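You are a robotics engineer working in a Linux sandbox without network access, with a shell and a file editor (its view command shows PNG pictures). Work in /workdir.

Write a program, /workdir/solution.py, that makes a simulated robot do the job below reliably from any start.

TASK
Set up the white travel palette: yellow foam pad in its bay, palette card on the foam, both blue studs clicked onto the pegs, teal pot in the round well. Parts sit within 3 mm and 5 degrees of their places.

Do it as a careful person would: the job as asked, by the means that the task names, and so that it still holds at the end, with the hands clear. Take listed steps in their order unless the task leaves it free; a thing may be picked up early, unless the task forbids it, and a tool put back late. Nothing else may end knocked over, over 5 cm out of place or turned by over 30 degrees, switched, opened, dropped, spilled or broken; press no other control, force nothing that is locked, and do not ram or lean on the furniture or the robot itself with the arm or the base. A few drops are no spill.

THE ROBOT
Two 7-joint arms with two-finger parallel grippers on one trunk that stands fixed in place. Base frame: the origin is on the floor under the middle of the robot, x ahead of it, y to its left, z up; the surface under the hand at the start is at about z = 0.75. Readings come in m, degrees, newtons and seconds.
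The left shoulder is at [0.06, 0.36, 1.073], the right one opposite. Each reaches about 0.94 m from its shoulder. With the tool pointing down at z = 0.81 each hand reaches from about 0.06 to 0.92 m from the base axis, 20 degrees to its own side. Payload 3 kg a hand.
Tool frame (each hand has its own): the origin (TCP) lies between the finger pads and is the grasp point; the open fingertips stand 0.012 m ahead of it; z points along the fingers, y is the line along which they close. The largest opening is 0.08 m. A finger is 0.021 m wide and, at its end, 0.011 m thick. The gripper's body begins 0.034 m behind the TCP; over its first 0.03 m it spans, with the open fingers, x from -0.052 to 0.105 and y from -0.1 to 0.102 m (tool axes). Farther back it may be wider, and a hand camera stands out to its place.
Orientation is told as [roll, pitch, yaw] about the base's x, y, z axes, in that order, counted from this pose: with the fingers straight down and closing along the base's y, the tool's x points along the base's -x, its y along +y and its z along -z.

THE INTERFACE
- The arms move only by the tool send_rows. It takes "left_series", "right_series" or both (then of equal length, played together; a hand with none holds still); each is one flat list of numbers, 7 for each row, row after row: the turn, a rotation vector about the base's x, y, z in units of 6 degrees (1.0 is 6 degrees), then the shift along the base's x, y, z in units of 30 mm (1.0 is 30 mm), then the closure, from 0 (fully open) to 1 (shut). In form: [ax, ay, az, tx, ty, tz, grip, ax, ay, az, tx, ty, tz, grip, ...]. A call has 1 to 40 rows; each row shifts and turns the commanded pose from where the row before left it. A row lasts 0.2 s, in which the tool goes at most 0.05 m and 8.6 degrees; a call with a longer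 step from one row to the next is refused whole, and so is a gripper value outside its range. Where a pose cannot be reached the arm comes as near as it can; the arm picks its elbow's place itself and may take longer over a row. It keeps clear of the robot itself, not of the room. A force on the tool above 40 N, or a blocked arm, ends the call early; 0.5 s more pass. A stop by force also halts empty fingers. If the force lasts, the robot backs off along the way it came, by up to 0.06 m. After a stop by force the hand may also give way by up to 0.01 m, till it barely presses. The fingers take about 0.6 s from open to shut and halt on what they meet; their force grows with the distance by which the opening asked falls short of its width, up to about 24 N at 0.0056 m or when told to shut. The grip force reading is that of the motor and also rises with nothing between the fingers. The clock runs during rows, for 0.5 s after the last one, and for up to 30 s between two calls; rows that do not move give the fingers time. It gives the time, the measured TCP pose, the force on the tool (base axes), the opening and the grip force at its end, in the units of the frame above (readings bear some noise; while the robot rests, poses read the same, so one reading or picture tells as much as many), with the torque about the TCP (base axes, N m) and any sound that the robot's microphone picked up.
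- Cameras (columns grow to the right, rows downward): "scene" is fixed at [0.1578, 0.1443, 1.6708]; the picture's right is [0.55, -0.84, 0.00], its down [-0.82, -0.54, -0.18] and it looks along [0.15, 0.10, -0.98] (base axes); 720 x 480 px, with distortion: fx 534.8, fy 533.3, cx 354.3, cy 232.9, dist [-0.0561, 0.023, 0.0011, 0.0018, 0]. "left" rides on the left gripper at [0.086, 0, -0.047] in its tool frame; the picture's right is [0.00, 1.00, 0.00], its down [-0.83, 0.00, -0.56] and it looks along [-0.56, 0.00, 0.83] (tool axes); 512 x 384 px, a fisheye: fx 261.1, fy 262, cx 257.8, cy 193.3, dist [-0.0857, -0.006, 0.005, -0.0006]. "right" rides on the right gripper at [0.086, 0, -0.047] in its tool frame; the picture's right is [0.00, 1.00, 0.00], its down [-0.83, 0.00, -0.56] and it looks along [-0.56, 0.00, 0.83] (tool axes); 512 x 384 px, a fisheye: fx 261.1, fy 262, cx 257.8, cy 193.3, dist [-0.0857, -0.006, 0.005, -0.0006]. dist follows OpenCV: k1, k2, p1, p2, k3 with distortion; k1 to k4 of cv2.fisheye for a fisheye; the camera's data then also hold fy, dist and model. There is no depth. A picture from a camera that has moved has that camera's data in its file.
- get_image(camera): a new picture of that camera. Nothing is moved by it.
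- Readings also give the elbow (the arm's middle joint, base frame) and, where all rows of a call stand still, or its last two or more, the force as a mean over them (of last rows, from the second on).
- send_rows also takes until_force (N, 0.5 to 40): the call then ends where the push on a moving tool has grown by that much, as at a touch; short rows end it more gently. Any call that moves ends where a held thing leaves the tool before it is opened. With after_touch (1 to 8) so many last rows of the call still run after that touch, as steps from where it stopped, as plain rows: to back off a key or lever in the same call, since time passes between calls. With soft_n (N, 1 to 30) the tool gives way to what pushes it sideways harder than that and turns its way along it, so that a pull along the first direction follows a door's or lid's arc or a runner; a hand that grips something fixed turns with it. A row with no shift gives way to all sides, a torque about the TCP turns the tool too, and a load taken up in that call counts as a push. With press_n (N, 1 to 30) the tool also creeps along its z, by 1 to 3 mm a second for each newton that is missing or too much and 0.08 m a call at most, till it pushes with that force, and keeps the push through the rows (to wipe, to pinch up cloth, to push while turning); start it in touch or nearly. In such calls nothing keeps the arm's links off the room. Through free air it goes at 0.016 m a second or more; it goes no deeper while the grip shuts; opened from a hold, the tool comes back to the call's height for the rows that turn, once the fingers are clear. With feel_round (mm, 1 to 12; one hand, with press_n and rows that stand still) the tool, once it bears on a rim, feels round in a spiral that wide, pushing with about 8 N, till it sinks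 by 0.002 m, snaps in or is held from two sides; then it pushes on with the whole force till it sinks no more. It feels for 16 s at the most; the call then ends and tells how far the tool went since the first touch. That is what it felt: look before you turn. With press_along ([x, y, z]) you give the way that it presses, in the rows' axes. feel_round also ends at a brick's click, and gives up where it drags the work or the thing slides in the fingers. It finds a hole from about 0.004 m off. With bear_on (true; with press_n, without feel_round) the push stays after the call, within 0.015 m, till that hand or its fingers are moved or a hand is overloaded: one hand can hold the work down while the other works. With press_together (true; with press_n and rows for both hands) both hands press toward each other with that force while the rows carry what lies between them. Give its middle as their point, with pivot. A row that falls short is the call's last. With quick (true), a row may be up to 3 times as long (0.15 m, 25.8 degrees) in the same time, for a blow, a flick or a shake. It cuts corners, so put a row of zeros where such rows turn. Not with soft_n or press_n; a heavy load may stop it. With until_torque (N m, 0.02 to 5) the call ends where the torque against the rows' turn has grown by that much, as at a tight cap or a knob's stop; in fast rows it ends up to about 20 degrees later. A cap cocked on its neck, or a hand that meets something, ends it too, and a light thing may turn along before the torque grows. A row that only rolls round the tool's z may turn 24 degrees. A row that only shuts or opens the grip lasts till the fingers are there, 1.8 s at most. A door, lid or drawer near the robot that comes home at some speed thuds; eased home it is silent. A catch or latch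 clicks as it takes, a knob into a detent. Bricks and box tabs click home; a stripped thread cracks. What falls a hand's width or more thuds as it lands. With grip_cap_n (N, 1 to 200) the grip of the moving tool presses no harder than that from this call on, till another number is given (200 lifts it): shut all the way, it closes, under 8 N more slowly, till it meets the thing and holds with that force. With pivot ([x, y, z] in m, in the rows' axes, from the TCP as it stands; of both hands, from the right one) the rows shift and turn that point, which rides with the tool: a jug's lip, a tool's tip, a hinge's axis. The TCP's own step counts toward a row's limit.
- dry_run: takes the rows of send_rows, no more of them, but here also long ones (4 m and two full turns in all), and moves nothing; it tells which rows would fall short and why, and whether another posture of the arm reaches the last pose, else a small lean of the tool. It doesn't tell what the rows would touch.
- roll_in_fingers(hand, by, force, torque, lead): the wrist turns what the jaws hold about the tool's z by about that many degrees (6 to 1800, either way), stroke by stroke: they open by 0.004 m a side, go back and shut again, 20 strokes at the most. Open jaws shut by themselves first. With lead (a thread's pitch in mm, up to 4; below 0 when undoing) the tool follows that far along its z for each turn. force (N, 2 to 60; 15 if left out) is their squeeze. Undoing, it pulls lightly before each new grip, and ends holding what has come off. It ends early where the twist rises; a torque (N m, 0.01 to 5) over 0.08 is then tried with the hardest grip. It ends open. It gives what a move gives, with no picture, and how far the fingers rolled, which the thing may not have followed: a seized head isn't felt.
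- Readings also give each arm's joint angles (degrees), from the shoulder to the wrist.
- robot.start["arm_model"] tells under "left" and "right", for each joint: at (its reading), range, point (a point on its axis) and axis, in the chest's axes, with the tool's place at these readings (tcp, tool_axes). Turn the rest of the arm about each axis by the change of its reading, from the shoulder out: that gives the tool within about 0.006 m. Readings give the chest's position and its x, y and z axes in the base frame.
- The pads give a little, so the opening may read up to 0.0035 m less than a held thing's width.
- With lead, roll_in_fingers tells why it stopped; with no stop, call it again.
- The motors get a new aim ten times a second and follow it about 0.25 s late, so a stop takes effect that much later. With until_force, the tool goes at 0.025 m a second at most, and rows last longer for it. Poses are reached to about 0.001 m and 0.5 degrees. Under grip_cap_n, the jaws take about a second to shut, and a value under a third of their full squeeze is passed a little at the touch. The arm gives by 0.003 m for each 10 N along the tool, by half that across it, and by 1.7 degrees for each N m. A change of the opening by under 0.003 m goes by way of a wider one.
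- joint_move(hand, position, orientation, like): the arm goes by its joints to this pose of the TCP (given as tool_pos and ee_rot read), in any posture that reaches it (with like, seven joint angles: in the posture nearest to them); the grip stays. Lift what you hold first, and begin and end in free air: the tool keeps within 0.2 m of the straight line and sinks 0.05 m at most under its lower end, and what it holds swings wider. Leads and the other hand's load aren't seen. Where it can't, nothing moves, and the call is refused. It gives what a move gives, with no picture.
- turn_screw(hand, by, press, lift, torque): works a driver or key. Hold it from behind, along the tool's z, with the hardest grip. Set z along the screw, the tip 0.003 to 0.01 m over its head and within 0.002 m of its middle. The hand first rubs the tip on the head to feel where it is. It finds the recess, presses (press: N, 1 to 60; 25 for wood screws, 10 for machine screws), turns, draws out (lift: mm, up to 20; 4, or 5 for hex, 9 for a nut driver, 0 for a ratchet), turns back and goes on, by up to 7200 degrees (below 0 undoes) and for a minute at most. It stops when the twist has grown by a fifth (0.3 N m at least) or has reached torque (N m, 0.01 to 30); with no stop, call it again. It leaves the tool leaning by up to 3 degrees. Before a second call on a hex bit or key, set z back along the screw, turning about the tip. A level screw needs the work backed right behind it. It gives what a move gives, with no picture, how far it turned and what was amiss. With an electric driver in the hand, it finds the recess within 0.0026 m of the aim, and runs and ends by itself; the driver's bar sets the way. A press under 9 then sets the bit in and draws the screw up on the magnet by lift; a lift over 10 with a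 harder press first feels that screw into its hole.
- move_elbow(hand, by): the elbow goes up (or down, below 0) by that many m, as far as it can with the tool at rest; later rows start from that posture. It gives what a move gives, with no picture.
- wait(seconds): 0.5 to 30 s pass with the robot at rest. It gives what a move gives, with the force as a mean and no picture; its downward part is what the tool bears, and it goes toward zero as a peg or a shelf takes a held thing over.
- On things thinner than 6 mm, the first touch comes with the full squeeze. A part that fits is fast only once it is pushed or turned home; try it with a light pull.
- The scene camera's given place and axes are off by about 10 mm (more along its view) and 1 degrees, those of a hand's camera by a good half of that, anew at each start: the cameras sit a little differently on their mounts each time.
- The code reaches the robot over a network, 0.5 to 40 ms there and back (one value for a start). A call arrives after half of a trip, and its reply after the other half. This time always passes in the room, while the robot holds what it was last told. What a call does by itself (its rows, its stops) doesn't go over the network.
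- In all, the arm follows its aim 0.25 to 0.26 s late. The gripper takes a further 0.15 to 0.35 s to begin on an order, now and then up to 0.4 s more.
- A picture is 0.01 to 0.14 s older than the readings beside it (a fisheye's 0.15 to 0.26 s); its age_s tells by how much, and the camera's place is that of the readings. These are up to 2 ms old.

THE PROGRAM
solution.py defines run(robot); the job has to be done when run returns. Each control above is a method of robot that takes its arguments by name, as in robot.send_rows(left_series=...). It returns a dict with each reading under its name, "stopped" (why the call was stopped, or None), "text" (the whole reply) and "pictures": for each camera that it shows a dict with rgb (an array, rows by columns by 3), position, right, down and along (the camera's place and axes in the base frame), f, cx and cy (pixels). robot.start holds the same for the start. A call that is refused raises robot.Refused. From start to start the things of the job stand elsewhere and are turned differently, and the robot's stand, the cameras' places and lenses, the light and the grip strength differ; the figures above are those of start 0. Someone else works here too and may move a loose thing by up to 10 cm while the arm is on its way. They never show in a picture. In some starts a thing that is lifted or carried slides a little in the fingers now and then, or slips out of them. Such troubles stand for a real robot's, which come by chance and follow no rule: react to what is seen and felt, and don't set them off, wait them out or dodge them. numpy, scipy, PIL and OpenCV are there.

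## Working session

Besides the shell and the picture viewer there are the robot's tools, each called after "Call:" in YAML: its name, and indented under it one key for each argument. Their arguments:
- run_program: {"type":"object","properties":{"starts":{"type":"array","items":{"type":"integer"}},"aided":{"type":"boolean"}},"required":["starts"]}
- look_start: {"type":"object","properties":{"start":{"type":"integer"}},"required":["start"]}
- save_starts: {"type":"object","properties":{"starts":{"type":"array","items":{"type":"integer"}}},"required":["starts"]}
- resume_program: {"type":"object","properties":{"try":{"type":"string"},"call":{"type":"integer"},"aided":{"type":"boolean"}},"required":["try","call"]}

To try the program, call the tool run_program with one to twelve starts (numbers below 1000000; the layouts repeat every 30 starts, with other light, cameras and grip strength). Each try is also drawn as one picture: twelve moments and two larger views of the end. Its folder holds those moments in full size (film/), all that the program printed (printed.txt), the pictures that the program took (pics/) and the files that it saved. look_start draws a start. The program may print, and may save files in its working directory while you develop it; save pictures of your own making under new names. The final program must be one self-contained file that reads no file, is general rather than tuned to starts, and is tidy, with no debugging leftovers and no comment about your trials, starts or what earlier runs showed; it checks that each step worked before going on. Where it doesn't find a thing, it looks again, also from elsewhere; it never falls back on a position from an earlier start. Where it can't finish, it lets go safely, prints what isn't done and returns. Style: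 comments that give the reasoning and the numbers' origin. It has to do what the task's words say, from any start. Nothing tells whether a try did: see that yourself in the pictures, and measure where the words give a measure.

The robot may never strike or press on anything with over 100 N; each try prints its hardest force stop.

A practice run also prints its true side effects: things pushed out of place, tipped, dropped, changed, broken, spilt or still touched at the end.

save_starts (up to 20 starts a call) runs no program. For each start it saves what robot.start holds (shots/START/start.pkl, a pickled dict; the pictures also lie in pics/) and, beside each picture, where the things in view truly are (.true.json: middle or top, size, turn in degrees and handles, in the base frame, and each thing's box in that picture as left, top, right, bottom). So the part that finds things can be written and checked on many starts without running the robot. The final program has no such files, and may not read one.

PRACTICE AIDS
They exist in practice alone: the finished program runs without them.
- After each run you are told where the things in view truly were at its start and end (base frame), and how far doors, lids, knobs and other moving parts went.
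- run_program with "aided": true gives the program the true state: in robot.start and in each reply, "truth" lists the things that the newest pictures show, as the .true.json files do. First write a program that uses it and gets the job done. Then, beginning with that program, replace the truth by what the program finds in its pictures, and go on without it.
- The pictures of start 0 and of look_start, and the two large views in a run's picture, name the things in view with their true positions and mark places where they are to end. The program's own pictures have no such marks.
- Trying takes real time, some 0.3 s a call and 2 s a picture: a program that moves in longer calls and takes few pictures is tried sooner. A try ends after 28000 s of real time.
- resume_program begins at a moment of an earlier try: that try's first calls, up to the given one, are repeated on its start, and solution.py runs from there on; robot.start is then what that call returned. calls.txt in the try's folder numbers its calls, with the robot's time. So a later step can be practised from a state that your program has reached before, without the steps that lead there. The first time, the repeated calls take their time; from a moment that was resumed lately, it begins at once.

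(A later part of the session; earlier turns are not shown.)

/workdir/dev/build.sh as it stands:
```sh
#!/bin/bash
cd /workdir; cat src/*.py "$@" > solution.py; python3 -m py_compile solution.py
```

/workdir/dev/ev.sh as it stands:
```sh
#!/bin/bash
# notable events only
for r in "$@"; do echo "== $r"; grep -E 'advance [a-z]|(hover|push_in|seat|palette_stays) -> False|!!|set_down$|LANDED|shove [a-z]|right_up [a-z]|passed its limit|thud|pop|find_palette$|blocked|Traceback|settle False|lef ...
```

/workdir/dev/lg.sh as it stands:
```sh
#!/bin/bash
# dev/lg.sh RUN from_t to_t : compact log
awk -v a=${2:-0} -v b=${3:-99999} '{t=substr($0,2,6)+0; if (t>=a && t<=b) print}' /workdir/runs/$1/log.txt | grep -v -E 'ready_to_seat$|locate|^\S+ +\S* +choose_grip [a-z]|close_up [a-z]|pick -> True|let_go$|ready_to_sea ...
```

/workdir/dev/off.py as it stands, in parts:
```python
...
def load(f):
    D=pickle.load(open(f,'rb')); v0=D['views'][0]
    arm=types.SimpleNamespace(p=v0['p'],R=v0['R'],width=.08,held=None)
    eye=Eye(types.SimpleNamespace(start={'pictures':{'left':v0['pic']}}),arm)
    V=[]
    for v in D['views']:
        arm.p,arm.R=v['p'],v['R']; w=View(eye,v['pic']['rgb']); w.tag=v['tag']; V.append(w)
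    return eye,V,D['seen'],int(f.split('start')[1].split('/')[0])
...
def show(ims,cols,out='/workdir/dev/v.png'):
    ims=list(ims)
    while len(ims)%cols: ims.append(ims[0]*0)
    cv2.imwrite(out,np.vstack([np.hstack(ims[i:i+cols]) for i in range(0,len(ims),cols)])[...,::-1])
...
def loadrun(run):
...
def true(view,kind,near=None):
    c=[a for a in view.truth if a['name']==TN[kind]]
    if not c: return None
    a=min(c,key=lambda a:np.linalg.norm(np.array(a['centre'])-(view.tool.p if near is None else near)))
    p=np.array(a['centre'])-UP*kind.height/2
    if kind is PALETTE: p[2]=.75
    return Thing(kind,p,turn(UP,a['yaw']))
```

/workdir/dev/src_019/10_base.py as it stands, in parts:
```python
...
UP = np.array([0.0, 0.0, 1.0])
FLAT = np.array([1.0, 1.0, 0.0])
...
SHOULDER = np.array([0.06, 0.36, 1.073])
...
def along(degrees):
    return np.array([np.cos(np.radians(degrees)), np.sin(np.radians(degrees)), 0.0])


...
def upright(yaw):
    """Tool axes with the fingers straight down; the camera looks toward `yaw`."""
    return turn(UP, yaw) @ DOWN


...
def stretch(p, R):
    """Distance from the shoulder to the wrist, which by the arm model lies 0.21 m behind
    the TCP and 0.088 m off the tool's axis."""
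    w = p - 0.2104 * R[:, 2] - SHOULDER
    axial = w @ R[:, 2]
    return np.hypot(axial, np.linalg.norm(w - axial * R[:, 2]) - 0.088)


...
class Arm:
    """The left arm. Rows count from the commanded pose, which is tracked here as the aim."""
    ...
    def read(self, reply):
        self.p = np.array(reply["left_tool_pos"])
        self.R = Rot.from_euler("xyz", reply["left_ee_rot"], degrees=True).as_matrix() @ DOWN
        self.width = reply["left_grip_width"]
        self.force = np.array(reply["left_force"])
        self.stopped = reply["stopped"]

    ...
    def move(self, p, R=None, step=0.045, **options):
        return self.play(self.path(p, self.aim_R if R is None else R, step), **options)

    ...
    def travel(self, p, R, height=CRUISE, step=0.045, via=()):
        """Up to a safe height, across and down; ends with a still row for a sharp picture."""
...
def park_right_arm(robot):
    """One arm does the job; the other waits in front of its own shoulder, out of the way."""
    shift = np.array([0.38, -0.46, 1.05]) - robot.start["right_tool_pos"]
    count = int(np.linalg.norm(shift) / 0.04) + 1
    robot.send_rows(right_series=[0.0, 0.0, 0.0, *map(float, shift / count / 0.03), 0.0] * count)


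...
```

```bash
cd /workdir && dev/lg.sh 019_start119 0 200 | head -60; cat > dev/a1.py <<'E'
exec(open('/workdir/dev/off.py').read())
V=loadrun('019_start119')
print(len(V),[v.tag for v in V])
show([v.rgb.astype(np.uint8) for v in V[:6]],3)
E
python3 dev/a1.py
```

```text
[0.0] calibrate
[0.0] find_palette
[6.8] pictures 0 .. 0
[6.8] find_palette -> palette[758.1 -63.5 750. ] y0.3 m0.81 ERR[409.1 -366.5 -3.8] 13.3
[21.5] pictures 1 .. 4
[21.5] fit palette[758.4 -62.1 750. ] y-0.1 m0.64 ERR[409.4 -365.1 -3.8] 12.9
[23.5] * stopped in row 7 (left hand): the arm was blocked (hand on something o [814.6 -26.4 915.7] [-0.7 0.9 0.4] w 79.8
[24.5] * stopped in row 3 (left hand): the arm was blocked; the commanded pose [816.1 -14.3 912.9] [-0.8 0.5 -0.3] w 79.8
[25.8] * stopped in row 4 (left hand): the arm was blocked (hand on something o [812.7 -7.7 909. ] [-0.4 -0.6 0. ] w 79.8
[27.3] * stopped in row 5 (left hand): the arm was blocked (hand on something o [803.7 -3.7 910.5] [-1.6 0.7 -0.7] w 79.8
[27.3] pictures 5 .. 8
[27.3] fit palette[757.8 -62.1 750. ] y0.2 m0.76 ERR[408.8 -365.1 -3.8] 13.2
[27.3] find_palette
[32.4] pictures 9 .. 9
[32.4] find_palette -> palette[757.8 -63.5 750. ] y0.2 m0.83 ERR[408.8 -366.5 -3.8] 13.2
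[47.5] pictures 10 .. 13
[47.5] fit palette[758.1 -62.3 750. ] y0.4 m0.59 ERR[409.1 -365.3 -3.8] 13.4
[49.6] * stopped in row 7 (left hand): the arm was blocked (hand on something o [822.3 -27.4 918.1] [-0.3 0.3 -0.3] w 79.8
[50.6] * stopped in row 3 (left hand): the arm was blocked (hand on something o [823.2 -15.7 915. ] [0.6 0.7 0.6] w 79.8
[51.8] * stopped in row 4 (left hand): the arm was blocked (hand on something o [819.9 -10.8 911.9] [0.6 0.6 -0.7] w 79.8
[53.1] * stopped in row 4 (left hand): the arm was blocked (hand on something o [811.7 -7.9 908.5] [0.2 -0.5 -0.4] w 79.8
[53.1] pictures 14 .. 17
[53.1] fit palette[757.7 -62.4 750. ] y0.4 m0.66 ERR[408.7 -365.4 -3.8] 13.4
[53.1] find_palette
[58.7] pictures 18 .. 18
[58.7] find_palette -> palette[758.2 -62.2 750. ] y0.5 m0.83 ERR[409.2 -365.2 -3.8] 13.5
[73.5] pictures 19 .. 22
[73.5] fit palette[757.7 -62.3 750. ] y0.7 m0.68 ERR[408.7 -365.3 -3.8] 13.7
[75.5] * stopped in row 7 (left hand): the force on the tool passed its limit a [815.5 -25.6 916. ] [0. -0.6 -0.2] w 79.8
[76.5] * stopped in row 3 (left hand): the arm was blocked (hand on something o [816.7 -13.2 913.2] [0.5 0.8 0.3] w 79.8
[77.6] * stopped in row 3 (left hand): the arm was blocked (hand on something o [813.6 -9.9 911.1] [-0.5 -0.7 -0.8] w 79.8
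[78.8] * stopped in row 4 (left hand): the arm was blocked (hand on something o [808.2 -9.3 909.4] [0.4 -0.2 0.8] w 79.8
[78.8] pictures 23 .. 26
[78.8] fit palette[757.7 -62.3 750. ] y0.5 m0.77 ERR[408.7 -365.3 -3.8] 13.5
[78.8] !! Stuck in calibrate the camera cannot be calibrated on the palette
[80.3] * stopped in row 4 (left hand): the arm was blocked (hand on something o [796.7 -4.9 909.6] [0.7 0.2 -0.3] w 79.8
27 ['views', 'views', 'views', 'views', 'views', 'views', 'views', 'views', 'views', 'views', 'views', 'views', 'views', 'views', 'views', 'views', 'views', 'views', 'views', 'views', 'views', 'views', 'views', 'views', 'views', 'views', 'views']
```

View /workdir/dev/v.png

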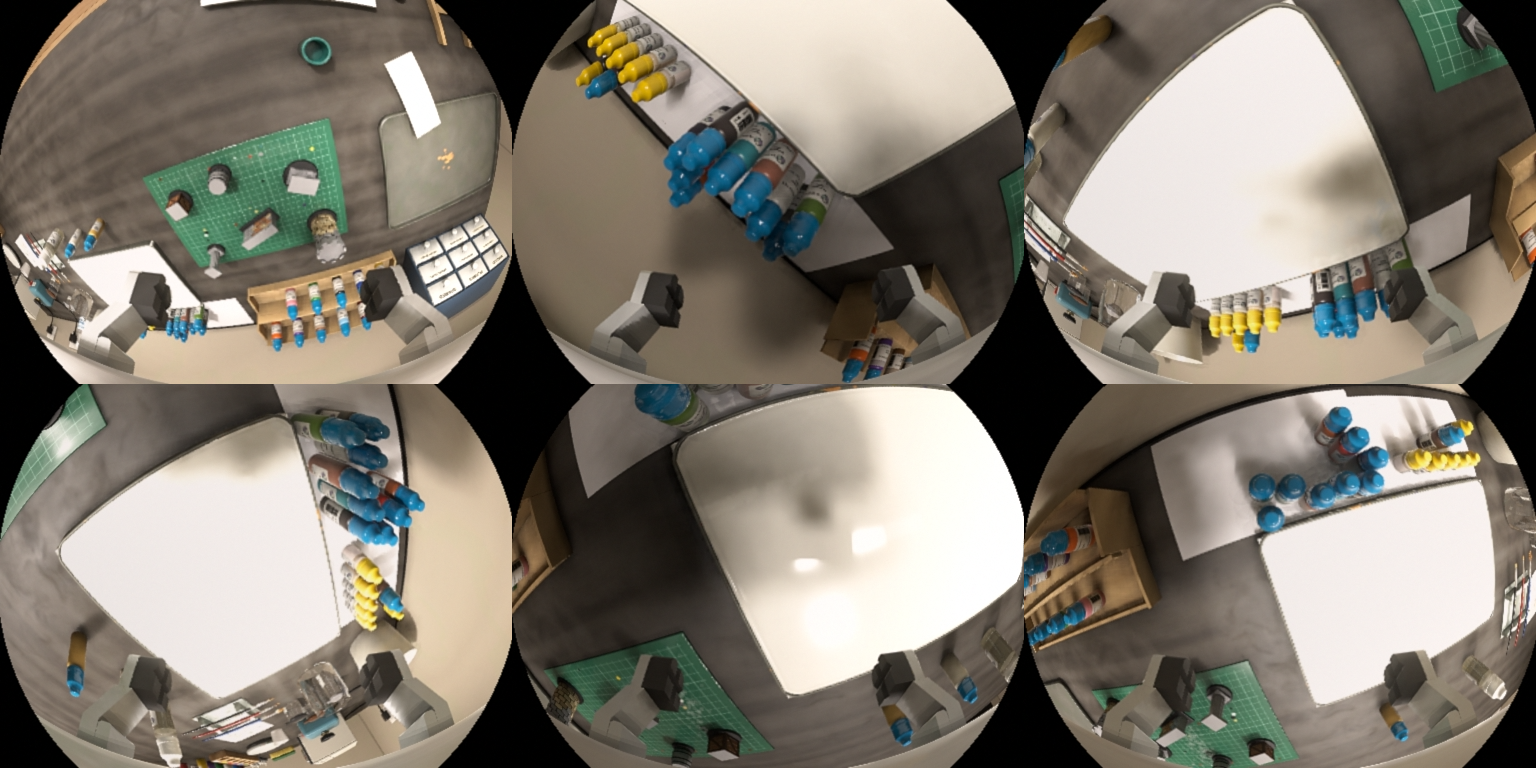

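```bash
cd /workdir && cat > dev/a2.py <<'E'
import json,glob,numpy as np
rows=[]
for n in range(30):
    T={}
    for f in glob.glob(f'/workdir/shots/{n}/pics/*.true.json'):
        d=json.load(open(f))
        d=d if isinstance(d,list) else d.get('things',d)
        for a in d: T.setdefault(a['name'],a)
    p=T.get('travel palette')
    if n==0: print(list(T))
    print(n,p and (p['centre'],p.get('yaw')), [ (k[:8],T[k]['centre'][:2]) for k in T if 'wet' in k or 'lamp' in k])
E
python3 dev/a2.py
```

```text
['travel palette', 'yellow foam pad', 'palette card', 'teal water pot', 'blue press stud', 'model barrel', 'model altar', 'model wall', 'model tower', 'work mat', 'model crate', 'model pillar', 'pad rest', 'palette lid', 'bottle cap']
0 ([0.34, 0.152, 0.761], 95.0) []
1 ([0.691, 0.206, 0.761], 76.0) []
2 ([0.598, 0.113, 0.761], -108.0) []
3 ([0.65, 0.108, 0.761], -85.0) []
4 ([0.363, 0.104, 0.761], -82.0) []
5 ([0.62, 0.176, 0.761], -90.0) []
6 ([0.629, 0.164, 0.761], -88.0) []
7 ([0.697, 0.094, 0.761], -98.0) []
8 ([0.623, 0.167, 0.761], -88.0) []
9 ([0.602, 0.209, 0.761], -82.0) []
10 ([0.595, 0.19, 0.761], -91.0) []
11 ([0.585, 0.099, 0.761], -87.0) []
12 ([0.641, 0.167, 0.761], 82.0) []
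13 ([0.656, 0.145, 0.761], -90.0) []
14 ([0.64, 0.186, 0.761], -95.0) []
15 ([0.642, 0.182, 0.761], 93.0) []
16 ([0.642, 0.147, 0.761], -90.0) []
17 ([0.372, 0.079, 0.761], -83.0) []
18 ([0.662, 0.054, 0.761], 75.0) []
19 ([0.448, 0.149, 0.761], -87.0) []
20 ([0.59, 0.219, 0.761], -81.0) []
21 ([0.655, 0.117, 0.761], -95.0) []
22 ([0.631, 0.12, 0.761], -79.0) []
23 ([0.481, 0.283, 0.761], -92.0) []
24 ([0.641, 0.19, 0.761], 91.0) []
25 ([0.578, 0.23, 0.761], -88.0) []
26 ([0.634, 0.202, 0.761], -92.0) []
27 ([0.526, 0.174, 0.761], -91.0) []
28 ([0.503, 0.252, 0.761], 86.0) []
29 ([0.349, 0.303, 0.761], 77.0) []
```

```bash
cd /workdir; ls runs/020_start90 runs/019_start90; grep -n -i 'out of reach' -r runs/019_start90/calls.txt runs/020_start90/*.txt | cut -c1-700 | head
```

```text
runs/019_start90:
calls.txt
ck100.pkl
ck136.pkl
ck174.pkl
ck212.pkl
ck250.pkl
ck282.pkl
ck30.pkl
ck348.pkl
ck51.pkl
data.pkl
film
film.png
log.txt
pics
printed.txt
solution.py

runs/020_start90:
calls.txt
film
film.png
log.txt
printed.txt
solution.py
runs/020_start90/log.txt:1:start 600.2 [242.6 219.4 826.2] st 0.174 [162.4, 79.0, -82.3, 173.3, 87.9, 80.6, -93.1] [-0.2162, 0.1856, 1.1236] | None | ["left hand out of reach, approached as far as the arm can: row 1 (row 1: the arm would meet the robot's body; short by 0.013 m and 0.0 degrees)", "left joints allow a turn about the tool's z of: [0.0, -210.0]"]
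runs/020_start90/log.txt:3:up 600.9 [242.6 219.4 826.2] st 0.174 [162.4, 79.0, -82.3, 173.3, 87.9, 80.6, -93.1] [-0.2162, 0.1856, 1.1236] | None | ["left hand out of reach, approached as far as the arm can: row 1 (row 1: the arm would meet the robot's body; short by 0.029 m and 0.0 degrees)", "left joints allow a turn about the tool's z of: [0.0, -210.0]"]
runs/020_start90/log.txt:4:up again 601.6 [242.6 219.4 826.2] st 0.174 [162.4, 79.0, -82.3, 173.3, 87.9, 80.6, -93.1] [-0.2162, 0.1856, 1.1236] | None | ["left hand out of reach, approached as far as the arm can: row 1 (row 1: the arm would meet the robot's body; short by 0.03 m and 0.0 degrees)", "left joints allow a turn about the tool's z of: [0.0, -210.0]"]
runs/020_start90/log.txt:6:elbow 605.3 [334.7 182.  826.4] st 0.269 [127.1, 10.6, -86.5, 163.6, 17.1, 24.7, -60.1] [0.0872, 0.2611, 1.3851] | None | ['left hand out of reach, approached as far as the arm can: row 1']
runs/020_start90/log.txt:8:up 609.2 [242.6 219.  829.1] st 0.174 [162.9, 80.5, -82.8, 173.4, 87.7, 82.2, -93.0] [-0.2157, 0.1911, 1.1149] | None | ["left hand out of reach, approached as far as the arm can: row 1 (row 1: the arm would meet the robot's body; short by 0.028 m and 0.0 degrees)", "left joints allow a turn about the tool's z of: [0.0, -210.0]"]
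```

```bash
cd /workdir && cat dev/x1.py; cat runs/020_start90/res.txt 2>/dev/null | cut -c1-260 | head -60; cat dev/u5.py
```

```text
def run(robot):
    np.set_printoptions(suppress=True,precision=3)
    f=open('log.txt','w')
    def P(*a): print(*a,file=f,flush=True)
    arm=Arm(robot)
    def tell(tag,r):
        arm.read(r); P(tag,r['time_s'],(arm.p*1000).round(1),'st',round(stretch(arm.p,arm.R),3),r['left_joint angles'],r['left_elbow'],'|',r['stopped'],'|',[l for l in r['text'].split('\n') if not l.startswith(('left_','right_','time_s','chest'))])
    tell('start',robot.start)
    up=[0,0,0,0,0,1.0,0]*3
    P(robot.dry_run(left_series=up)['text'])
    tell('up',robot.send_rows(left_series=up))
    tell('up again',robot.send_rows(left_series=up))
    tell('out',robot.send_rows(left_series=[0,0,0,1.0,-.4,0,0]*3))
    tell('elbow',robot.move_elbow(hand='left',by=0.3))
    tell('in',robot.send_rows(left_series=[0,0,0,-1.0,.4,0,0]*3))
    tell('up',robot.send_rows(left_series=up))
exec(open('/workdir/dev/off.py').read())
S=pickle.load(open('/workdir/dev/inhand.pkl','rb'))
def mkview(v):
    arm=types.SimpleNamespace(p=v['p'],R=v['R'],width=v['width'],held=None)
    eye=Eye(types.SimpleNamespace(start={'pictures':{'left':v['pic']}}),arm); eye.mount=Thing(None,*v['mount']); eye.cast=v['cast']
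    w=View(eye,v['pic']['rgb']); w.truth=v['truth']; return w
if __name__=='__main__':
  for name,kinds in (('pot',(POT,TUMBLED_POT)),('stud',(STUD,))):
    rows=[]
    for v in S:
        if v['held'][0]!=name: continue
        w=mkview(v); t=true(w,kinds[0])
        if t is None: continue
        tr=w.tool.local(t.middle)*1000; pr=Thing(kinds[0],*v['prior'][1:]); row=[*tr,*(pr.middle*1000-tr)[[0,2]]]
        for k in kinds:
            for fr in ((0,0,5,0,0,0),(1,0,5,0,0,0)):
                f=fit(Thing(k,pr.p,pr.R).carried_by(w.tool),[w],fr); e=w.tool.local(f.middle)*1000-tr
                row+=[e[0],e[2],f.match]
        rows.append(row)
        if abs(row[4])>1.5 or abs(row[3])>1.2 or abs(row[6])>1.5: print(name,v['run'],v['i'],np.round(row,1))
    r=np.array(rows); print(name,len(r),'mean',r.mean(0)); print('   sd',r.std(0)); print('   min',r.min(0))
```

```bash
cd /workdir && dev/ev.sh 019_start90; dev/lg.sh 019_start90 530 620 | head -70; cat runs/020_start90/log.txt | cut -c1-330; sed -n 340,352p runs/019_start90/calls.txt | cut -c1-200
```

```text
== 019_start90
find_palette 60:foam ready_to_seat- set_down 117:foam 189:card SLIP !carry 260:card ready_to_seat- set_down SLIP !carry 338:card 406:outer push_in- 466:inner 516:pot settle False [336 232.3 792.2] [3.7 0.5 0.5] [-0.58 -0.32 0. push_in- settle False [336.1 232.7 790.2] [4.3 -0.4 -1.5] [-0.58 -0.3 push_in- * stopped in row 2 (left hand): the arm was blocked (arm nea settle False [335 232.3 790.3] [2.3 1.8 -1.4] [-0.58 -0.32 0 push_in- * stopped in row 1 (left hand): the arm was blocked (arm nea * stopped in row 2 (left hand): the arm was blocked (arm nea settle False [334.8 232.4 788.3] [1.2 0.1 -3.4] [-0.61 -0.22 push_in- * stopped in row 4 (left hand): the arm was blocked (arm nea settle False [335 231.8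 786.8] [4.1 0.5 -4.9] [-0.58 -0.32 0 push_in- settle False [335.2 231.8 785.7] [3.9 -2.7 -6 ] [-0.61 -0.22 push_in- settle False [336.1 231.7 785.9] [2.9 2.5 -5.8] [-0.61 -0.22 590:outer

[531.9] picture 84
[531.9] fit pot[470.8 168.5 752.2] y0.2 p3.3 r-6.6 m0.71 ERR[-0. -0.8 1.1] 0.0
[531.9] reach_down pot[470.3 168.4 752.2] y0.2 p3.3 r-6.6 m0.77 ERR[-0.6 -0.9 1.1] 0.0 tool[468.8 171.4 777.1] yaw -64 lean 8.0 st 0.354 44.0
[534.0] settle True [467.9 173.6 795.1] [0.2 -0.1 -0.3] [0.27 0.13 0.01]
[538.0] settle True [469.3 171.9 776.8] [0.5 0.5 -0.3] [-0.22 -0. -0.11]
[539.8] jaws 0 -> 31.8 at [469.1 172.8 776.8] [-0.4 -0.8 0.6]
[541.1] picture 85
[541.1] fit pot[469.5 167.6 771.8] y-63.7 p7.0 r-0.1 m0.69 ERR[-0.3 0.2 0.7] 0.0
[541.1] held [-1. 0. 25.] [-0.6 0. ] w 31.8
[541.1] seat pot in the well
[541.1] hover pot[332.7 230.6 756.2] y-70.4 m0.00 ERR[-136.3 61.6 -14.8] 0.0
[541.1] carry tool[332.3 231.8 781.2] yaw -70 lean 0.6 st 0.227
[541.1] height 799 via [array([410., 241.])]
[544.8] picture 86
[544.8] fit pot[362.7 231.5 772.8] y-69.2 p0.1 r0.0 m0.41 ERR[-0.3 -1.5 -0.2] 0.0
[544.8] held [-1. 0. 25.] [-0.6 -0. ] w 31.8
[544.8] palette_stays
[544.8] palette_stays -> True
[544.8] hover -> True
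[544.8] push_in tool[332.3 231.8 781.2] yaw -70 lean 0.6 st 0.227
[551.6] settle False [336. 232.3 792.2] [3.7 0.5 0.5] [-0.58 -0.32 0.7 ]
[552.9] * touch [335.8 231.8 789. ] [-1. -0.2 0.5] w 31.8
[552.9] push_in -> False
[553.6] push_in tool[331.8 233.1 781.2] yaw -70 lean 0.6 st 0.226
[556.5] settle False [336.1 232.7 790.2] [4.3 -0.4 -1.5] [-0.58 -0.32 0.7 ]
[557.5] * touch [335.7 232.4 789.5] [-0.4 -0.5 0. ] w 31.8
[557.5] push_in -> False
[558.4] push_in tool[332.7 230.5 781.2] yaw -70 lean 0.6 st 0.228
[562.1] * stopped in row 2 (left hand): the arm was blocked (arm near the robot' [335. 232.3 790.3] [-0.4 -1.1 -0.4] w 31.8
[562.1] settle False [335. 232.3 790.3] [2.3 1.8 -1.4] [-0.58 -0.32 0.7 ]
[563.4] * touch [334.7 232.5 788.3] [-0.4 -0.6 -0.6] w 31.8
[563.4] push_in -> False
[564.3] push_in tool[333.6 232.3 781.2] yaw -70 lean 0.6 st 0.228
[565.0] * stopped in row 1 (left hand): the arm was blocked (arm near the robot' [334.8 232.4 788.3] [-0.4 0. 0.2] w 31.8
[565.7] * stopped in row 2 (left hand): the arm was blocked (arm near the robot' [334.8 232.4 788.3] [-0.4 0.3 -0.3] w 31.8
[565.7] settle False [334.8 232.4 788.3] [1.2 0.1 -3.4] [-0.61 -0.22 0.7 ]
[566.9] * touch [334.4 231.6 786. ] [-0.6 0.1 -0.3] w 31.8
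[566.9] push_in -> False
[567.8] push_in tool[330.9 231.3 781.2] yaw -70 lean 0.6 st 0.226
[569.0] * stopped in row 4 (left hand): the arm was blocked (arm near the robot' [335. 231.8 786.8] [-0.2 -0.5 -0.4] w 31.8
[571.7] settle False [335. 231.8 786.8] [4.1 0.5 -4.9] [-0.58 -0.32 0.7 ]
[572.8] * touch [335.2 231.7 785.7] [-1.7 -0.4 -0.1] w 31.8
[572.8] push_in -> False
[573.7] push_in tool[331.3 234.5 781.2] yaw -70 lean 0.6 st 0.225
[577.6] settle False [335.2 231.8 785.7] [3.9 -2.7 -6. ] [-0.61 -0.22 0.7 ]
[578.5] * touch [335.6 231.2 786. ] [-0.1 -0.8 -0.2] w 31.8
[578.5] push_in -> False
[579.3] push_in tool[333.2 229.2 781.2] yaw -70 lean 0.6 st 0.229
[583.1] settle False [336.1 231.7 785.9] [2.9 2.5 -5.8] [-0.61 -0.22 0.7 ]
[584.6] * touch [335.7 230.9 781.1] [-1. 0.7 0. ] w 31.8
[584.6] push_in -> True
[587.9] seat -> True
[590.0] pictures 87 .. 89
[590.0] fit palette[340.3 151.3 750.2] y93.7 m0.98 ERR[-0.7 -0.7 -3.6] -0.3
[590.0] fit pot[335.2 230.6 757.5] y93.7 m0.33 ERR[-0.8 0.6 1.5] 0.0
[590.0] fit stud[337.8 192.1 764.3] y93.7 m0.46 ERR[-0.2 -1.9 -0.7] 0.0
[590.0] seated {'card on the fo': [0.0, 0.0, 0.0], 'foam pad in it': [0.3, 0.6, 0.0]}
[590.0] === checkpoint call 348
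[590.0] advance stud on the outer peg
[590.0] !! Lost in advance 
[591.9] search
[594.1] pictures 90 .. 92
[594.1] fit palette[340.3 151.3 750.2] y93.7 m0.98 ERR[-0.7 -0.7 -3.6] -0.3
[594.1] fit pot[335.3 230.4 757.3] y93.7 m0.33 ERR[-0.7 0.4 1.3] 0.0
[594.1] fit stud[337.8 192. 764.3] y93.7 m0.46 ERR[-0.2 -2. -0.7] 0.0
[594.1] seated {'card on the fo': [0.0, 0.0, 0.0], 'foam pad in it': [0.3, 0.6, 0.0]}
[599.0] pictures 93 .. 98
[599.0] survey
[599.0] pot[266.4 285. 752.9] y0.4 p42.6 r-0.8 m0.31 ERR[-79.7 55.2 -7.1] 0.0
[607.6] pictures 99 .. 101
start 600.2 [242.6 219.4 826.2] st 0.174 [162.4, 79.0, -82.3, 173.3, 87.9, 80.6, -93.1] [-0.2162, 0.1856, 1.1236] | None | ["left hand out of reach, approached as far as the arm can: row 1 (row 1: the arm would meet the robot's body; short by 0.013 m and 0.0 degrees)", "left joints allow a turn about the tool's z of: [0.0, -210.
left hand would fall short: row 1, 2, 3 (row 1: the arm would meet the robot's body; short by 0.031 m and 0.0 degrees; another posture of the arm reaches the last pose)
up 600.9 [242.6 219.4 826.2] st 0.174 [162.4, 79.0, -82.3, 173.3, 87.9, 80.6, -93.1] [-0.2162, 0.1856, 1.1236] | None | ["left hand out of reach, approached as far as the arm can: row 1 (row 1: the arm would meet the robot's body; short by 0.029 m and 0.0 degrees)", "left joints allow a turn about the tool's z of: [0.0, -210.0]"
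up again 601.6 [242.6 219.4 826.2] st 0.174 [162.4, 79.0, -82.3, 173.3, 87.9, 80.6, -93.1] [-0.2162, 0.1856, 1.1236] | None | ["left hand out of reach, approached as far as the arm can: row 1 (row 1: the arm would meet the robot's body; short by 0.03 m and 0.0 degrees)", "left joints allow a turn about the tool's z of: [0.0, -21
out 602.9 [335.  181.9 826.5] st 0.27 [138.0, 82.1, -82.7, 156.4, 84.7, 81.3, -100.7] [-0.1198, 0.0869, 1.1049] | None | ["left joints allow a turn about the tool's z of: [110.0, -180.0]"]
elbow 605.3 [334.7 182.  826.4] st 0.269 [127.1, 10.6, -86.5, 163.6, 17.1, 24.7, -60.1] [0.0872, 0.2611, 1.3851] | None | ['left hand out of reach, approached as far as the arm can: row 1']
in 608.5 [242.5 219.2 828. ] st 0.173 [163.0, 80.5, -82.4, 173.5, 88.2, 82.0, -92.9] [-0.2142, 0.1905, 1.1119] | None | ["left joints allow a turn about the tool's z of: [80.0, -210.0]"]
up 609.2 [242.6 219.  829.1] st 0.174 [162.9, 80.5, -82.8, 173.4, 87.7, 82.2, -93.0] [-0.2157, 0.1911, 1.1149] | None | ["left hand out of reach, approached as far as the arm can: row 1 (row 1: the arm would meet the robot's body; short by 0.028 m and 0.0 degrees)", "left joints allow a turn about the tool's z of: [0.0, -210.0]"
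340 585.7 s send_rows
341 586.6 s send_rows
342 587.9 s send_rows
343 588.6 s send_rows
344 588.6 s get_image
345 589.3 s send_rows
346 589.3 s get_image
347 590.0 s send_rows
348 590.0 s get_image
349 591.2 s send_rows
350 591.9 s send_rows
351 592.6 s send_rows
352 592.6 s get_image
```

```bash
cd /workdir && python3 - <<'E'
import pickle,numpy as np
s=pickle.load(open('shots/0/start.pkl','rb'))
print(s.keys())
m=s['arm_model']['left']
print(m)
E
```

```text
dict_keys(['stopped', 'text', 'time_s', 'left_tool_pos', 'left_ee_rot', 'left_force', 'left_wrist_torque', 'left_grip_width', 'left_gripper_force', 'left_joint angles', 'left_elbow', 'right_tool_pos', 'right_ee_rot', 'right_force', 'right_wrist_torque', 'right_grip_width', 'right_gripper_force', 'right_joint angles', 'right_elbow', 'chest position', 'chest axes', 'pictures', 'arm_model'])
{'at': [-19.64, -21.52, 2.02, 141.91, 0.86, 59.61, -18.19], 'range': [[-164.0, 164.0], [-99.0, 99.0], [-164.0, 164.0], [6.0, 174.0], [-164.0, 164.0], [-33.0, 179.0], [-209.0, 119.0]], 'point': [[0.06, 0.36, 0.0], [0.06, 0.36, 0.0], [-0.0492, 0.3211, 0.294], [0.0241, 0.3441, 0.3242], [0.3788, 0.4593, 0.2011], [0.3788, 0.4593, 0.2011], [0.4623, 0.4868, 0.094]], 'axis': [[0.0, 0.0, -1.0], [-0.336, 0.9419, 0.0], [0.3455, 0.1233, -0.9303], [-0.3049, 0.9523, 0.0129], [-0.8194, -0.2693, 0.506], [-0.3122, 0.95, 0.0], [0.0001, 0.0001, 1.0]], 'slides': [False, False, False, False, False, False, False], 'tcp': [0.4623, 0.4868, -0.006], 'tool_axes': [[-1.0, 0.0001, 0.0001], [0.0001, 1.0, -0.0001], [-0.0001, -0.0001, -1.0]]}
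```

```bash
cd /workdir && cat > dev/x3.py <<'E'


def run(robot):
    np.set_printoptions(suppress=True,precision=3)
    f=open('log.txt','w')
    def P(*a): print(*a,file=f,flush=True)
    park_right_arm(robot)
    arm=Arm(robot); last={}
    rd=Arm.read
    def read(s,r): rd(s,r); last['r']=r
    Arm.read=read
    def tell(tag):
        r=last['r']; P(tag,r['time_s'],(arm.p*1000).round(1),'st',round(stretch(arm.p,arm.R),3),r['left_joint angles'],np.round(np.array(r['left_elbow'])*1000),'|',str(r['stopped'])[:90],'|',[l[:150] for l in r['text'].split('\n') if 'reach' in l])
    R=upright(-100)
    def at(r,b,z): return SHOULDER*FLAT+r*along(b)+z*UP
    for b in (-25,-5):
        arm.travel(at(.45,b,.86),R); tell('out')
        for r in (.38,.35,.33,.32,.31,.30,.295):
            arm.move(at(r,b,.80),R); tell(f'r{r}')
        for k in range(6):
            arm.move(at(.295,b,.80+.002*(k%2)),R,until_force=4); tell('small')
        arm.move(at(.295,b,.82),R); tell('up20')
        arm.move(at(.295,b,.842),R); tell('up42')
        arm.move(at(.295,b,.80),R); tell('down')
        arm.move(at(.33,b,.80),R); tell('out33')
        arm.move(at(.45,b,.86),R); tell('out45')
        arm.move(at(.6,b,.86),R); tell('out60')
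        r=robot.move_elbow(hand='left',by=0.3); arm.read(r); tell('elbow')
    # bias the elbow to the outside
    for j3 in (30,-30):
        b=-15; p=at(.42,b,.87)
        like=[-b-j3*.9,-10,j3,150,0,60,-100-b]
        try:
            r=robot.joint_move(hand='left',position=list(map(float,p)),orientation=[0,0,-100],like=list(map(float,like))); arm.read(r); arm.aim_p,arm.aim_R=p,R; tell(f'jm{j3}')
        except robot.Refused as e: P('refused',e)
        for r in (.35,.32,.30,.28,.26):
            arm.move(at(r,b,.80),R); tell(f'r{r}')
        arm.move(at(.26,b,.842),R); tell('up42')
        arm.move(at(.45,b,.86),R); tell('out45')
E
dev/build.sh dev/x3.py
```

```text
(no output)
```

Call:
run_program:
  starts: [119]
  aided: true

```text
start 119: the program ran to its end; ended at 75 s after 59 calls; force stops 0; side effects: none; picture: runs/022_start119/film.png
truly, at the start (base frame, m): travel palette middle [0.349, 0.303, 0.761], turned 77.0 degrees; yellow foam pad middle [0.397, 0.637, 0.762], turned 167.0 degrees; palette card middle [0.535, 0.43, 0.759], turned 16.0 degrees; teal water pot middle [0.455, 0.296, 0.765], turned -4.0 degrees; blue press stud middle [0.381, 0.442, 0.757], turned -97.0 degrees; model barrel middle [0.578, 0.138, 0.77], turned -90.0 degrees; model crate middle [0.6, 0.065, 0.767], turned -78.0 degrees; work mat middle [0.645, 0.16, 0.751], turned -90.0 degrees; model wall middle [0.675, 0.162, 0.77], turned -66.0 degrees; model altar middle [0.615, 0.24, 0.766], turned -118.0 degrees; bottle cap middle [0.595, -0.115, 0.808], turned -82.0 degrees; model pillar middle [0.71, 0.075, 0.779], turned -65.0 degrees; pad rest middle [0.4, 0.542, 0.757], turned -90.0 degrees; light flesh paint bottle middle [0.595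, -0.115, 0.784], turned -82.0 degrees; model tower middle [0.705, 0.255, 0.788], turned -90.0 degrees; palette lid middle [0.657, 0.518, 0.756], turned -87.0 degrees
truly, at the end (base frame, m): travel palette middle [0.349, 0.303, 0.761], turned 77.0 degrees; yellow foam pad middle [0.397, 0.637, 0.762], turned 167.0 degrees; palette card middle [0.535, 0.43, 0.759], turned 16.0 degrees; teal water pot middle [0.441, 0.303, 0.765], turned -4.0 degrees; blue press stud middle [0.381, 0.442, 0.757], turned -97.0 degrees; model altar middle [0.615, 0.24, 0.766], turned -118.0 degrees; model barrel middle [0.578, 0.138, 0.77], turned -90.0 degrees; work mat middle [0.645, 0.16, 0.751], turned -90.0 degrees; model wall middle [0.675, 0.162, 0.77], turned -66.0 degrees; model tower middle [0.705, 0.255, 0.788], turned -90.0 degrees; model crate middle [0.6, 0.065, 0.767], turned -78.0 degrees; model pillar middle [0.71, 0.075, 0.779], turned -65.0 degrees; pad rest middle [0.4, 0.542, 0.757], turned -90.0 degrees; palette lid middle [0.657, 0.518, 0.756], turned -87.0 degrees; bottle cap middle [0.595, -0.115, 0.808], turned -82.0 degrees; light flesh paint bottle middle [0.595, -0.115, 0.784], turned -82.0 degrees
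```

```bash
cd /workdir && cut -c1-230 runs/022_start119/log.txt
```

```text
out 7.8 [468.2 170.1 858.9] st 0.362 [13.8, 7.3, 10.6, 147.1, -2.7, 25.7, -73.2] [ 175.  316. 1374.] | None | []
r0.38 9.1 [405.  197.9 800.9] st 0.299 [14.8, 10.6, 8.5, 158.4, -7.3, 11.1, -69.6] [ 187.  315. 1370.] | None | []
r0.35 10.0 [376.3 211.2 798.8] st 0.269 [14.5, 8.2, 8.5, 163.8, -7.5, 8.1, -69.5] [ 179.  318. 1374.] | None | []
r0.33 10.9 [358.6 220.7 799.8] st 0.249 [13.8, 6.1, 9.1, 167.3, -7.0, 6.7, -70.2] [ 169.  319. 1379.] | None | []
r0.32 11.9 [349.  224.7 801.3] st 0.239 [13.4, 4.9, 9.7, 169.1, -6.2, 6.1, -70.6] [ 161.  318. 1381.] | None | []
r0.31 12.8 [340.3 229.4 800.9] st 0.23 [13.1, 4.0, 10.0, 170.8, -5.9, 5.2, -71.1] [ 156.  323. 1383.] | None | []
r0.3 13.7 [330.9 233.2 800. ] st 0.22 [12.9, 3.3, 10.2, 172.4, -5.7, 4.3, -71.1] [ 154.  325. 1384.] | None | []
r0.295 14.6 [327.2 235.1 800.7] st 0.216 [12.6, 2.7, 10.8, 173.2, -5.0, 4.1, -71.6] [ 150.  322. 1388.] | None | []
small 15.3 [327.  235.  800.7] st 0.216 [12.6, 2.7, 10.8, 173.2, -5.0, 4.1, -71.6] [ 150.  322. 1388.] | None | []
small 16.2 [327.8 235.3 801.5] st 0.216 [12.2, 2.5, 11.3, 173.1, -4.2, 4.5, -72.3] [ 151.  323. 1383.] | None | []
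small 17.1 [327.5 235.  800.3] st 0.216 [12.6, 2.9, 10.6, 173.1, -5.4, 4.1, -71.4] [ 150.  323. 1383.] | None | []
small 18.0 [327.4 235.1 802. ] st 0.216 [12.1, 2.3, 11.6, 173.2, -3.8, 4.5, -72.5] [ 150.  323. 1386.] | None | []
small 18.9 [327.4 234.8 800. ] st 0.216 [12.6, 3.1, 10.5, 173.1, -5.8, 3.9, -71.1] [ 151.  322. 1385.] | None | []
small 19.8 [327.4 235.3 801.7] st 0.216 [12.1, 2.4, 11.5, 173.2, -4.2, 4.4, -72.2] [ 149.  322. 1385.] | None | []
up20 20.7 [327.6 234.9 819.7] st 0.212 [-0.6, -3.4, 29.3, 173.8, 11.8, 9.4, -82.9] [ 108.  319. 1394.] | None | []
up42 21.6 [326.7 234.8 841.9] st 0.208 [-5.2, -11.5, 38.8, 173.9, 26.3, 16.7, -92.4] [  65.  309. 1393.] | None | []
down 22.9 [327.8 234.6 801.4] st 0.217 [-16.7, 3.7, 34.2, 172.1, -25.5, 5.4, -57.1] [ 160.  341. 1384.] | None | []
out33 23.8 [357.7 221.7 799.7] st 0.249 [-14.1, 7.7, 31.1, 166.2, -28.8, 8.5, -54.7] [ 184.  344. 1377.] | None | []
out45 25.1 [468.  169.8 860.5] st 0.363 [-18.1, 9.5, 41.1, 146.6, -13.9, 27.2, -65.0] [ 184.  343. 1374.] | None | []
out60 26.6 [604.5 106.3 861.2] st 0.514 [-6.8, 30.7, 32.7, 115.1, -24.8, 41.3, -58.7] [ 284.  341. 1308.] | None | []
elbow 27.6 [604.8 106.3 861.5] st 0.513 [0.9, 28.5, 24.6, 115.6, -18.2, 39.6, -62.9] [ 278.  324. 1317.] | None | ['left hand out of reach, approached as far as the arm can: row 1']
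out 29.7 [507.6 319.8 859.2] st 0.362 [-20.8, 7.8, 24.8, 147.1, -7.7, 26.0, -89.2] [ 180.  368. 1375.] | None | []
r0.38 31.0 [438.1 326.1 800. ] st 0.298 [-17.7, 11.4, 18.4, 158.1, -18.6, 11.7, -81.4] [ 201.  379. 1366.] | None | []
r0.35 31.9 [409.6 328.8 800.8] st 0.27 [-18.5, 8.5, 18.9, 163.2, -18.1, 9.2, -81.8] [ 185.  374. 1377.] | None | []
r0.33 32.8 [389.  331.  800.4] st 0.25 [-19.1, 6.6, 19.2, 166.8, -17.9, 7.4, -82.2] [ 178.  371. 1378.] | None | []
r0.32 33.7 [378.6 331.5 799.3] st 0.241 [-19.1, 5.8, 19.1, 168.4, -18.1, 6.5, -82.1] [ 171.  369. 1379.] | None | []
r0.31 34.6 [369.2 332.1 799.9] st 0.231 [-19.4, 4.8, 19.5, 170.1, -17.7, 5.6, -82.4] [ 166.  368. 1379.] | None | []
r0.3 35.5 [359.  334.2 799.6] st 0.222 [-20.0, 3.9, 19.8, 171.8, -17.2, 4.8, -83.0] [ 163.  366. 1382.] | None | []
r0.295 36.4 [353.9 334.4 799.6] st 0.217 [-20.1, 3.4, 19.9, 172.7, -17.0, 4.4, -83.2] [ 160.  372. 1383.] | None | []
small 37.1 [353.9 334.3 799.6] st 0.217 [-20.1, 3.4, 19.9, 172.7, -17.0, 4.4, -83.2] [ 160.  372. 1383.] | None | []
small 38.0 [354.1 334.2 801.8] st 0.216 [-21.3, 2.7, 22.2, 172.9, -13.6, 4.8, -85.5] [ 155.  366. 1385.] | None | []
small 39.0 [354.  334.2 799.8] st 0.217 [-20.3, 3.4, 20.2, 172.7, -16.9, 4.5, -83.2] [ 160.  369. 1383.] | None | []
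small 39.9 [354.2 334.2 801.4] st 0.216 [-21.2, 2.9, 21.8, 172.8, -14.6, 4.7, -84.9] [ 158.  366. 1383.] | None | []
small 40.8 [353.9 334.2 800.5] st 0.216 [-20.7, 3.2, 20.8, 172.7, -16.1, 4.5, -83.8] [ 158.  368. 1385.] | None | []
small 41.7 [354.2 334.3 802.1] st 0.216 [-21.8, 2.5, 22.9, 173.0, -12.9, 4.9, -86.1] [ 155.  364. 1382.] | None | []
up20 42.6 [354.  334.4 818.5] st 0.212 [-20.9, -3.0, 28.9, 173.9, 9.2, 9.0, -101.2] [ 127.  343. 1393.] | None | []
up42 43.5 [352.7 334.6 841.9] st 0.207 [-27.1, -11.8, 40.9, 173.8, 27.1, 16.9, -112.8] [  82.  310. 1396.] | None | []
down 44.7 [353.3 333.3 799.8] st 0.216 [-36.4, 4.2, 33.0, 171.9, -29.1, 5.2, -74.5] [ 162.  377. 1383.] | None | []
out33 45.6 [387.3 330.  799.5] st 0.249 [-34.6, 7.9, 31.6, 166.0, -30.1, 8.6, -73.3] [ 177.  391. 1373.] | None | []
out45 46.9 [509.3 319.  859.2] st 0.364 [-38.5, 10.0, 41.5, 146.4, -14.9, 27.1, -84.0] [ 185.  388. 1375.] | None | []
out60 48.5 [657.7 307.1 857.1] st 0.513 [-26.8, 31.2, 32.7, 115.2, -25.4, 40.9, -78.2] [ 276.  418. 1307.] | None | []
elbow 49.4 [657.3 307.5 856.9] st 0.512 [-19.0, 28.8, 24.5, 115.9, -18.6, 39.1, -82.5] [ 278.  399. 1314.] | None | ['left hand out of reach, approached as far as the arm can: row 1']
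jm30 51.2 [465.2 251.6 869.9] st 0.331 [4.7, 1.4, 10.2, 152.9, -0.4, 25.5, -84.8] [ 147.  337. 1388.] | None | []
r0.35 52.5 [397.7 267.7 800.1] st 0.269 [5.7, 7.9, 7.7, 163.8, -6.9, 8.3, -80.0] [ 183.  338. 1374.] | None | []
r0.32 53.4 [367.7 276.9 800.7] st 0.238 [5.0, 4.9, 8.3, 169.3, -6.3, 5.7, -80.6] [ 169.  340. 1380.] | None | []
r0.3 54.3 [349.4 282.5 800.2] st 0.22 [4.4, 3.4, 8.7, 172.4, -5.9, 4.2, -81.2] [ 159.  341. 1382.] | None | []
r0.28 57.8 [330.2 287.9 800. ] st 0.201 [111.8, 24.6, -74.1, 167.9, 79.3, 24.1, -139.2] [  76.  188. 1352.] | None | []
r0.26 58.7 [311.4 292.5 800. ] st 0.183 [116.5, 22.7, -76.7, 170.8, 81.3, 22.3, -139.9] [  70.  199. 1356.] | None | []
up42 60.2 [311.4 292.  841.8] st 0.174 [138.0, 47.2, -95.3, 173.7, 79.1, 48.1, -133.8] [ -52.  147. 1293.] | None | []
out45 61.9 [493.6 243.4 857.9] st 0.362 [99.9, 48.6, -79.6, 141.4, 67.3, 53.2, -130.1] [  99.  104. 1269.] | None | []
jm-30 65.1 [465.3 250.8 870.4] st 0.331 [25.0, 1.4, -9.8, 152.9, 0.6, 25.6, -85.6] [ 146.  338. 1387.] | None | []
r0.35 66.4 [398.1 269.1 800.1] st 0.269 [23.5, 7.9, -6.7, 163.9, 6.8, 8.2, -90.0] [ 178.  321. 1373.] | None | []
r0.32 67.3 [368.8 277.  800.6] st 0.239 [23.6, 5.0, -6.8, 169.2, 6.2, 5.7, -89.5] [ 166.  325. 1381.] | None | []
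r0.3 68.2 [349.5 282.8 799.4] st 0.22 [23.4, 3.5, -6.5, 172.4, 6.4, 3.9, -89.6] [ 154.  328. 1383.] | None | []
r0.28 69.5 [330.1 287.5 799.8] st 0.201 [68.8, 3.6, -42.5, 174.0, 35.6, 3.9, -109.2] [ 144.  304. 1381.] | None | []
r0.26 70.4 [310.6 292.4 799.3] st 0.183 [98.1, 6.2, -64.7, 174.1, 59.4, 6.7, -125.7] [ 125.  281. 1381.] | None | []
up42 72.9 [310.5 292.9 842.7] st 0.172 [137.2, 66.6, -89.7, 173.5, 87.5, 66.8, -135.7] [ -96.  101. 1198.] | None | []
out45 74.6 [494.4 244.6 859.8] st 0.363 [102.5, 67.6, -84.6, 140.2, 78.9, 69.8, -134.5] [  73.   53. 1184.] | None | []
```

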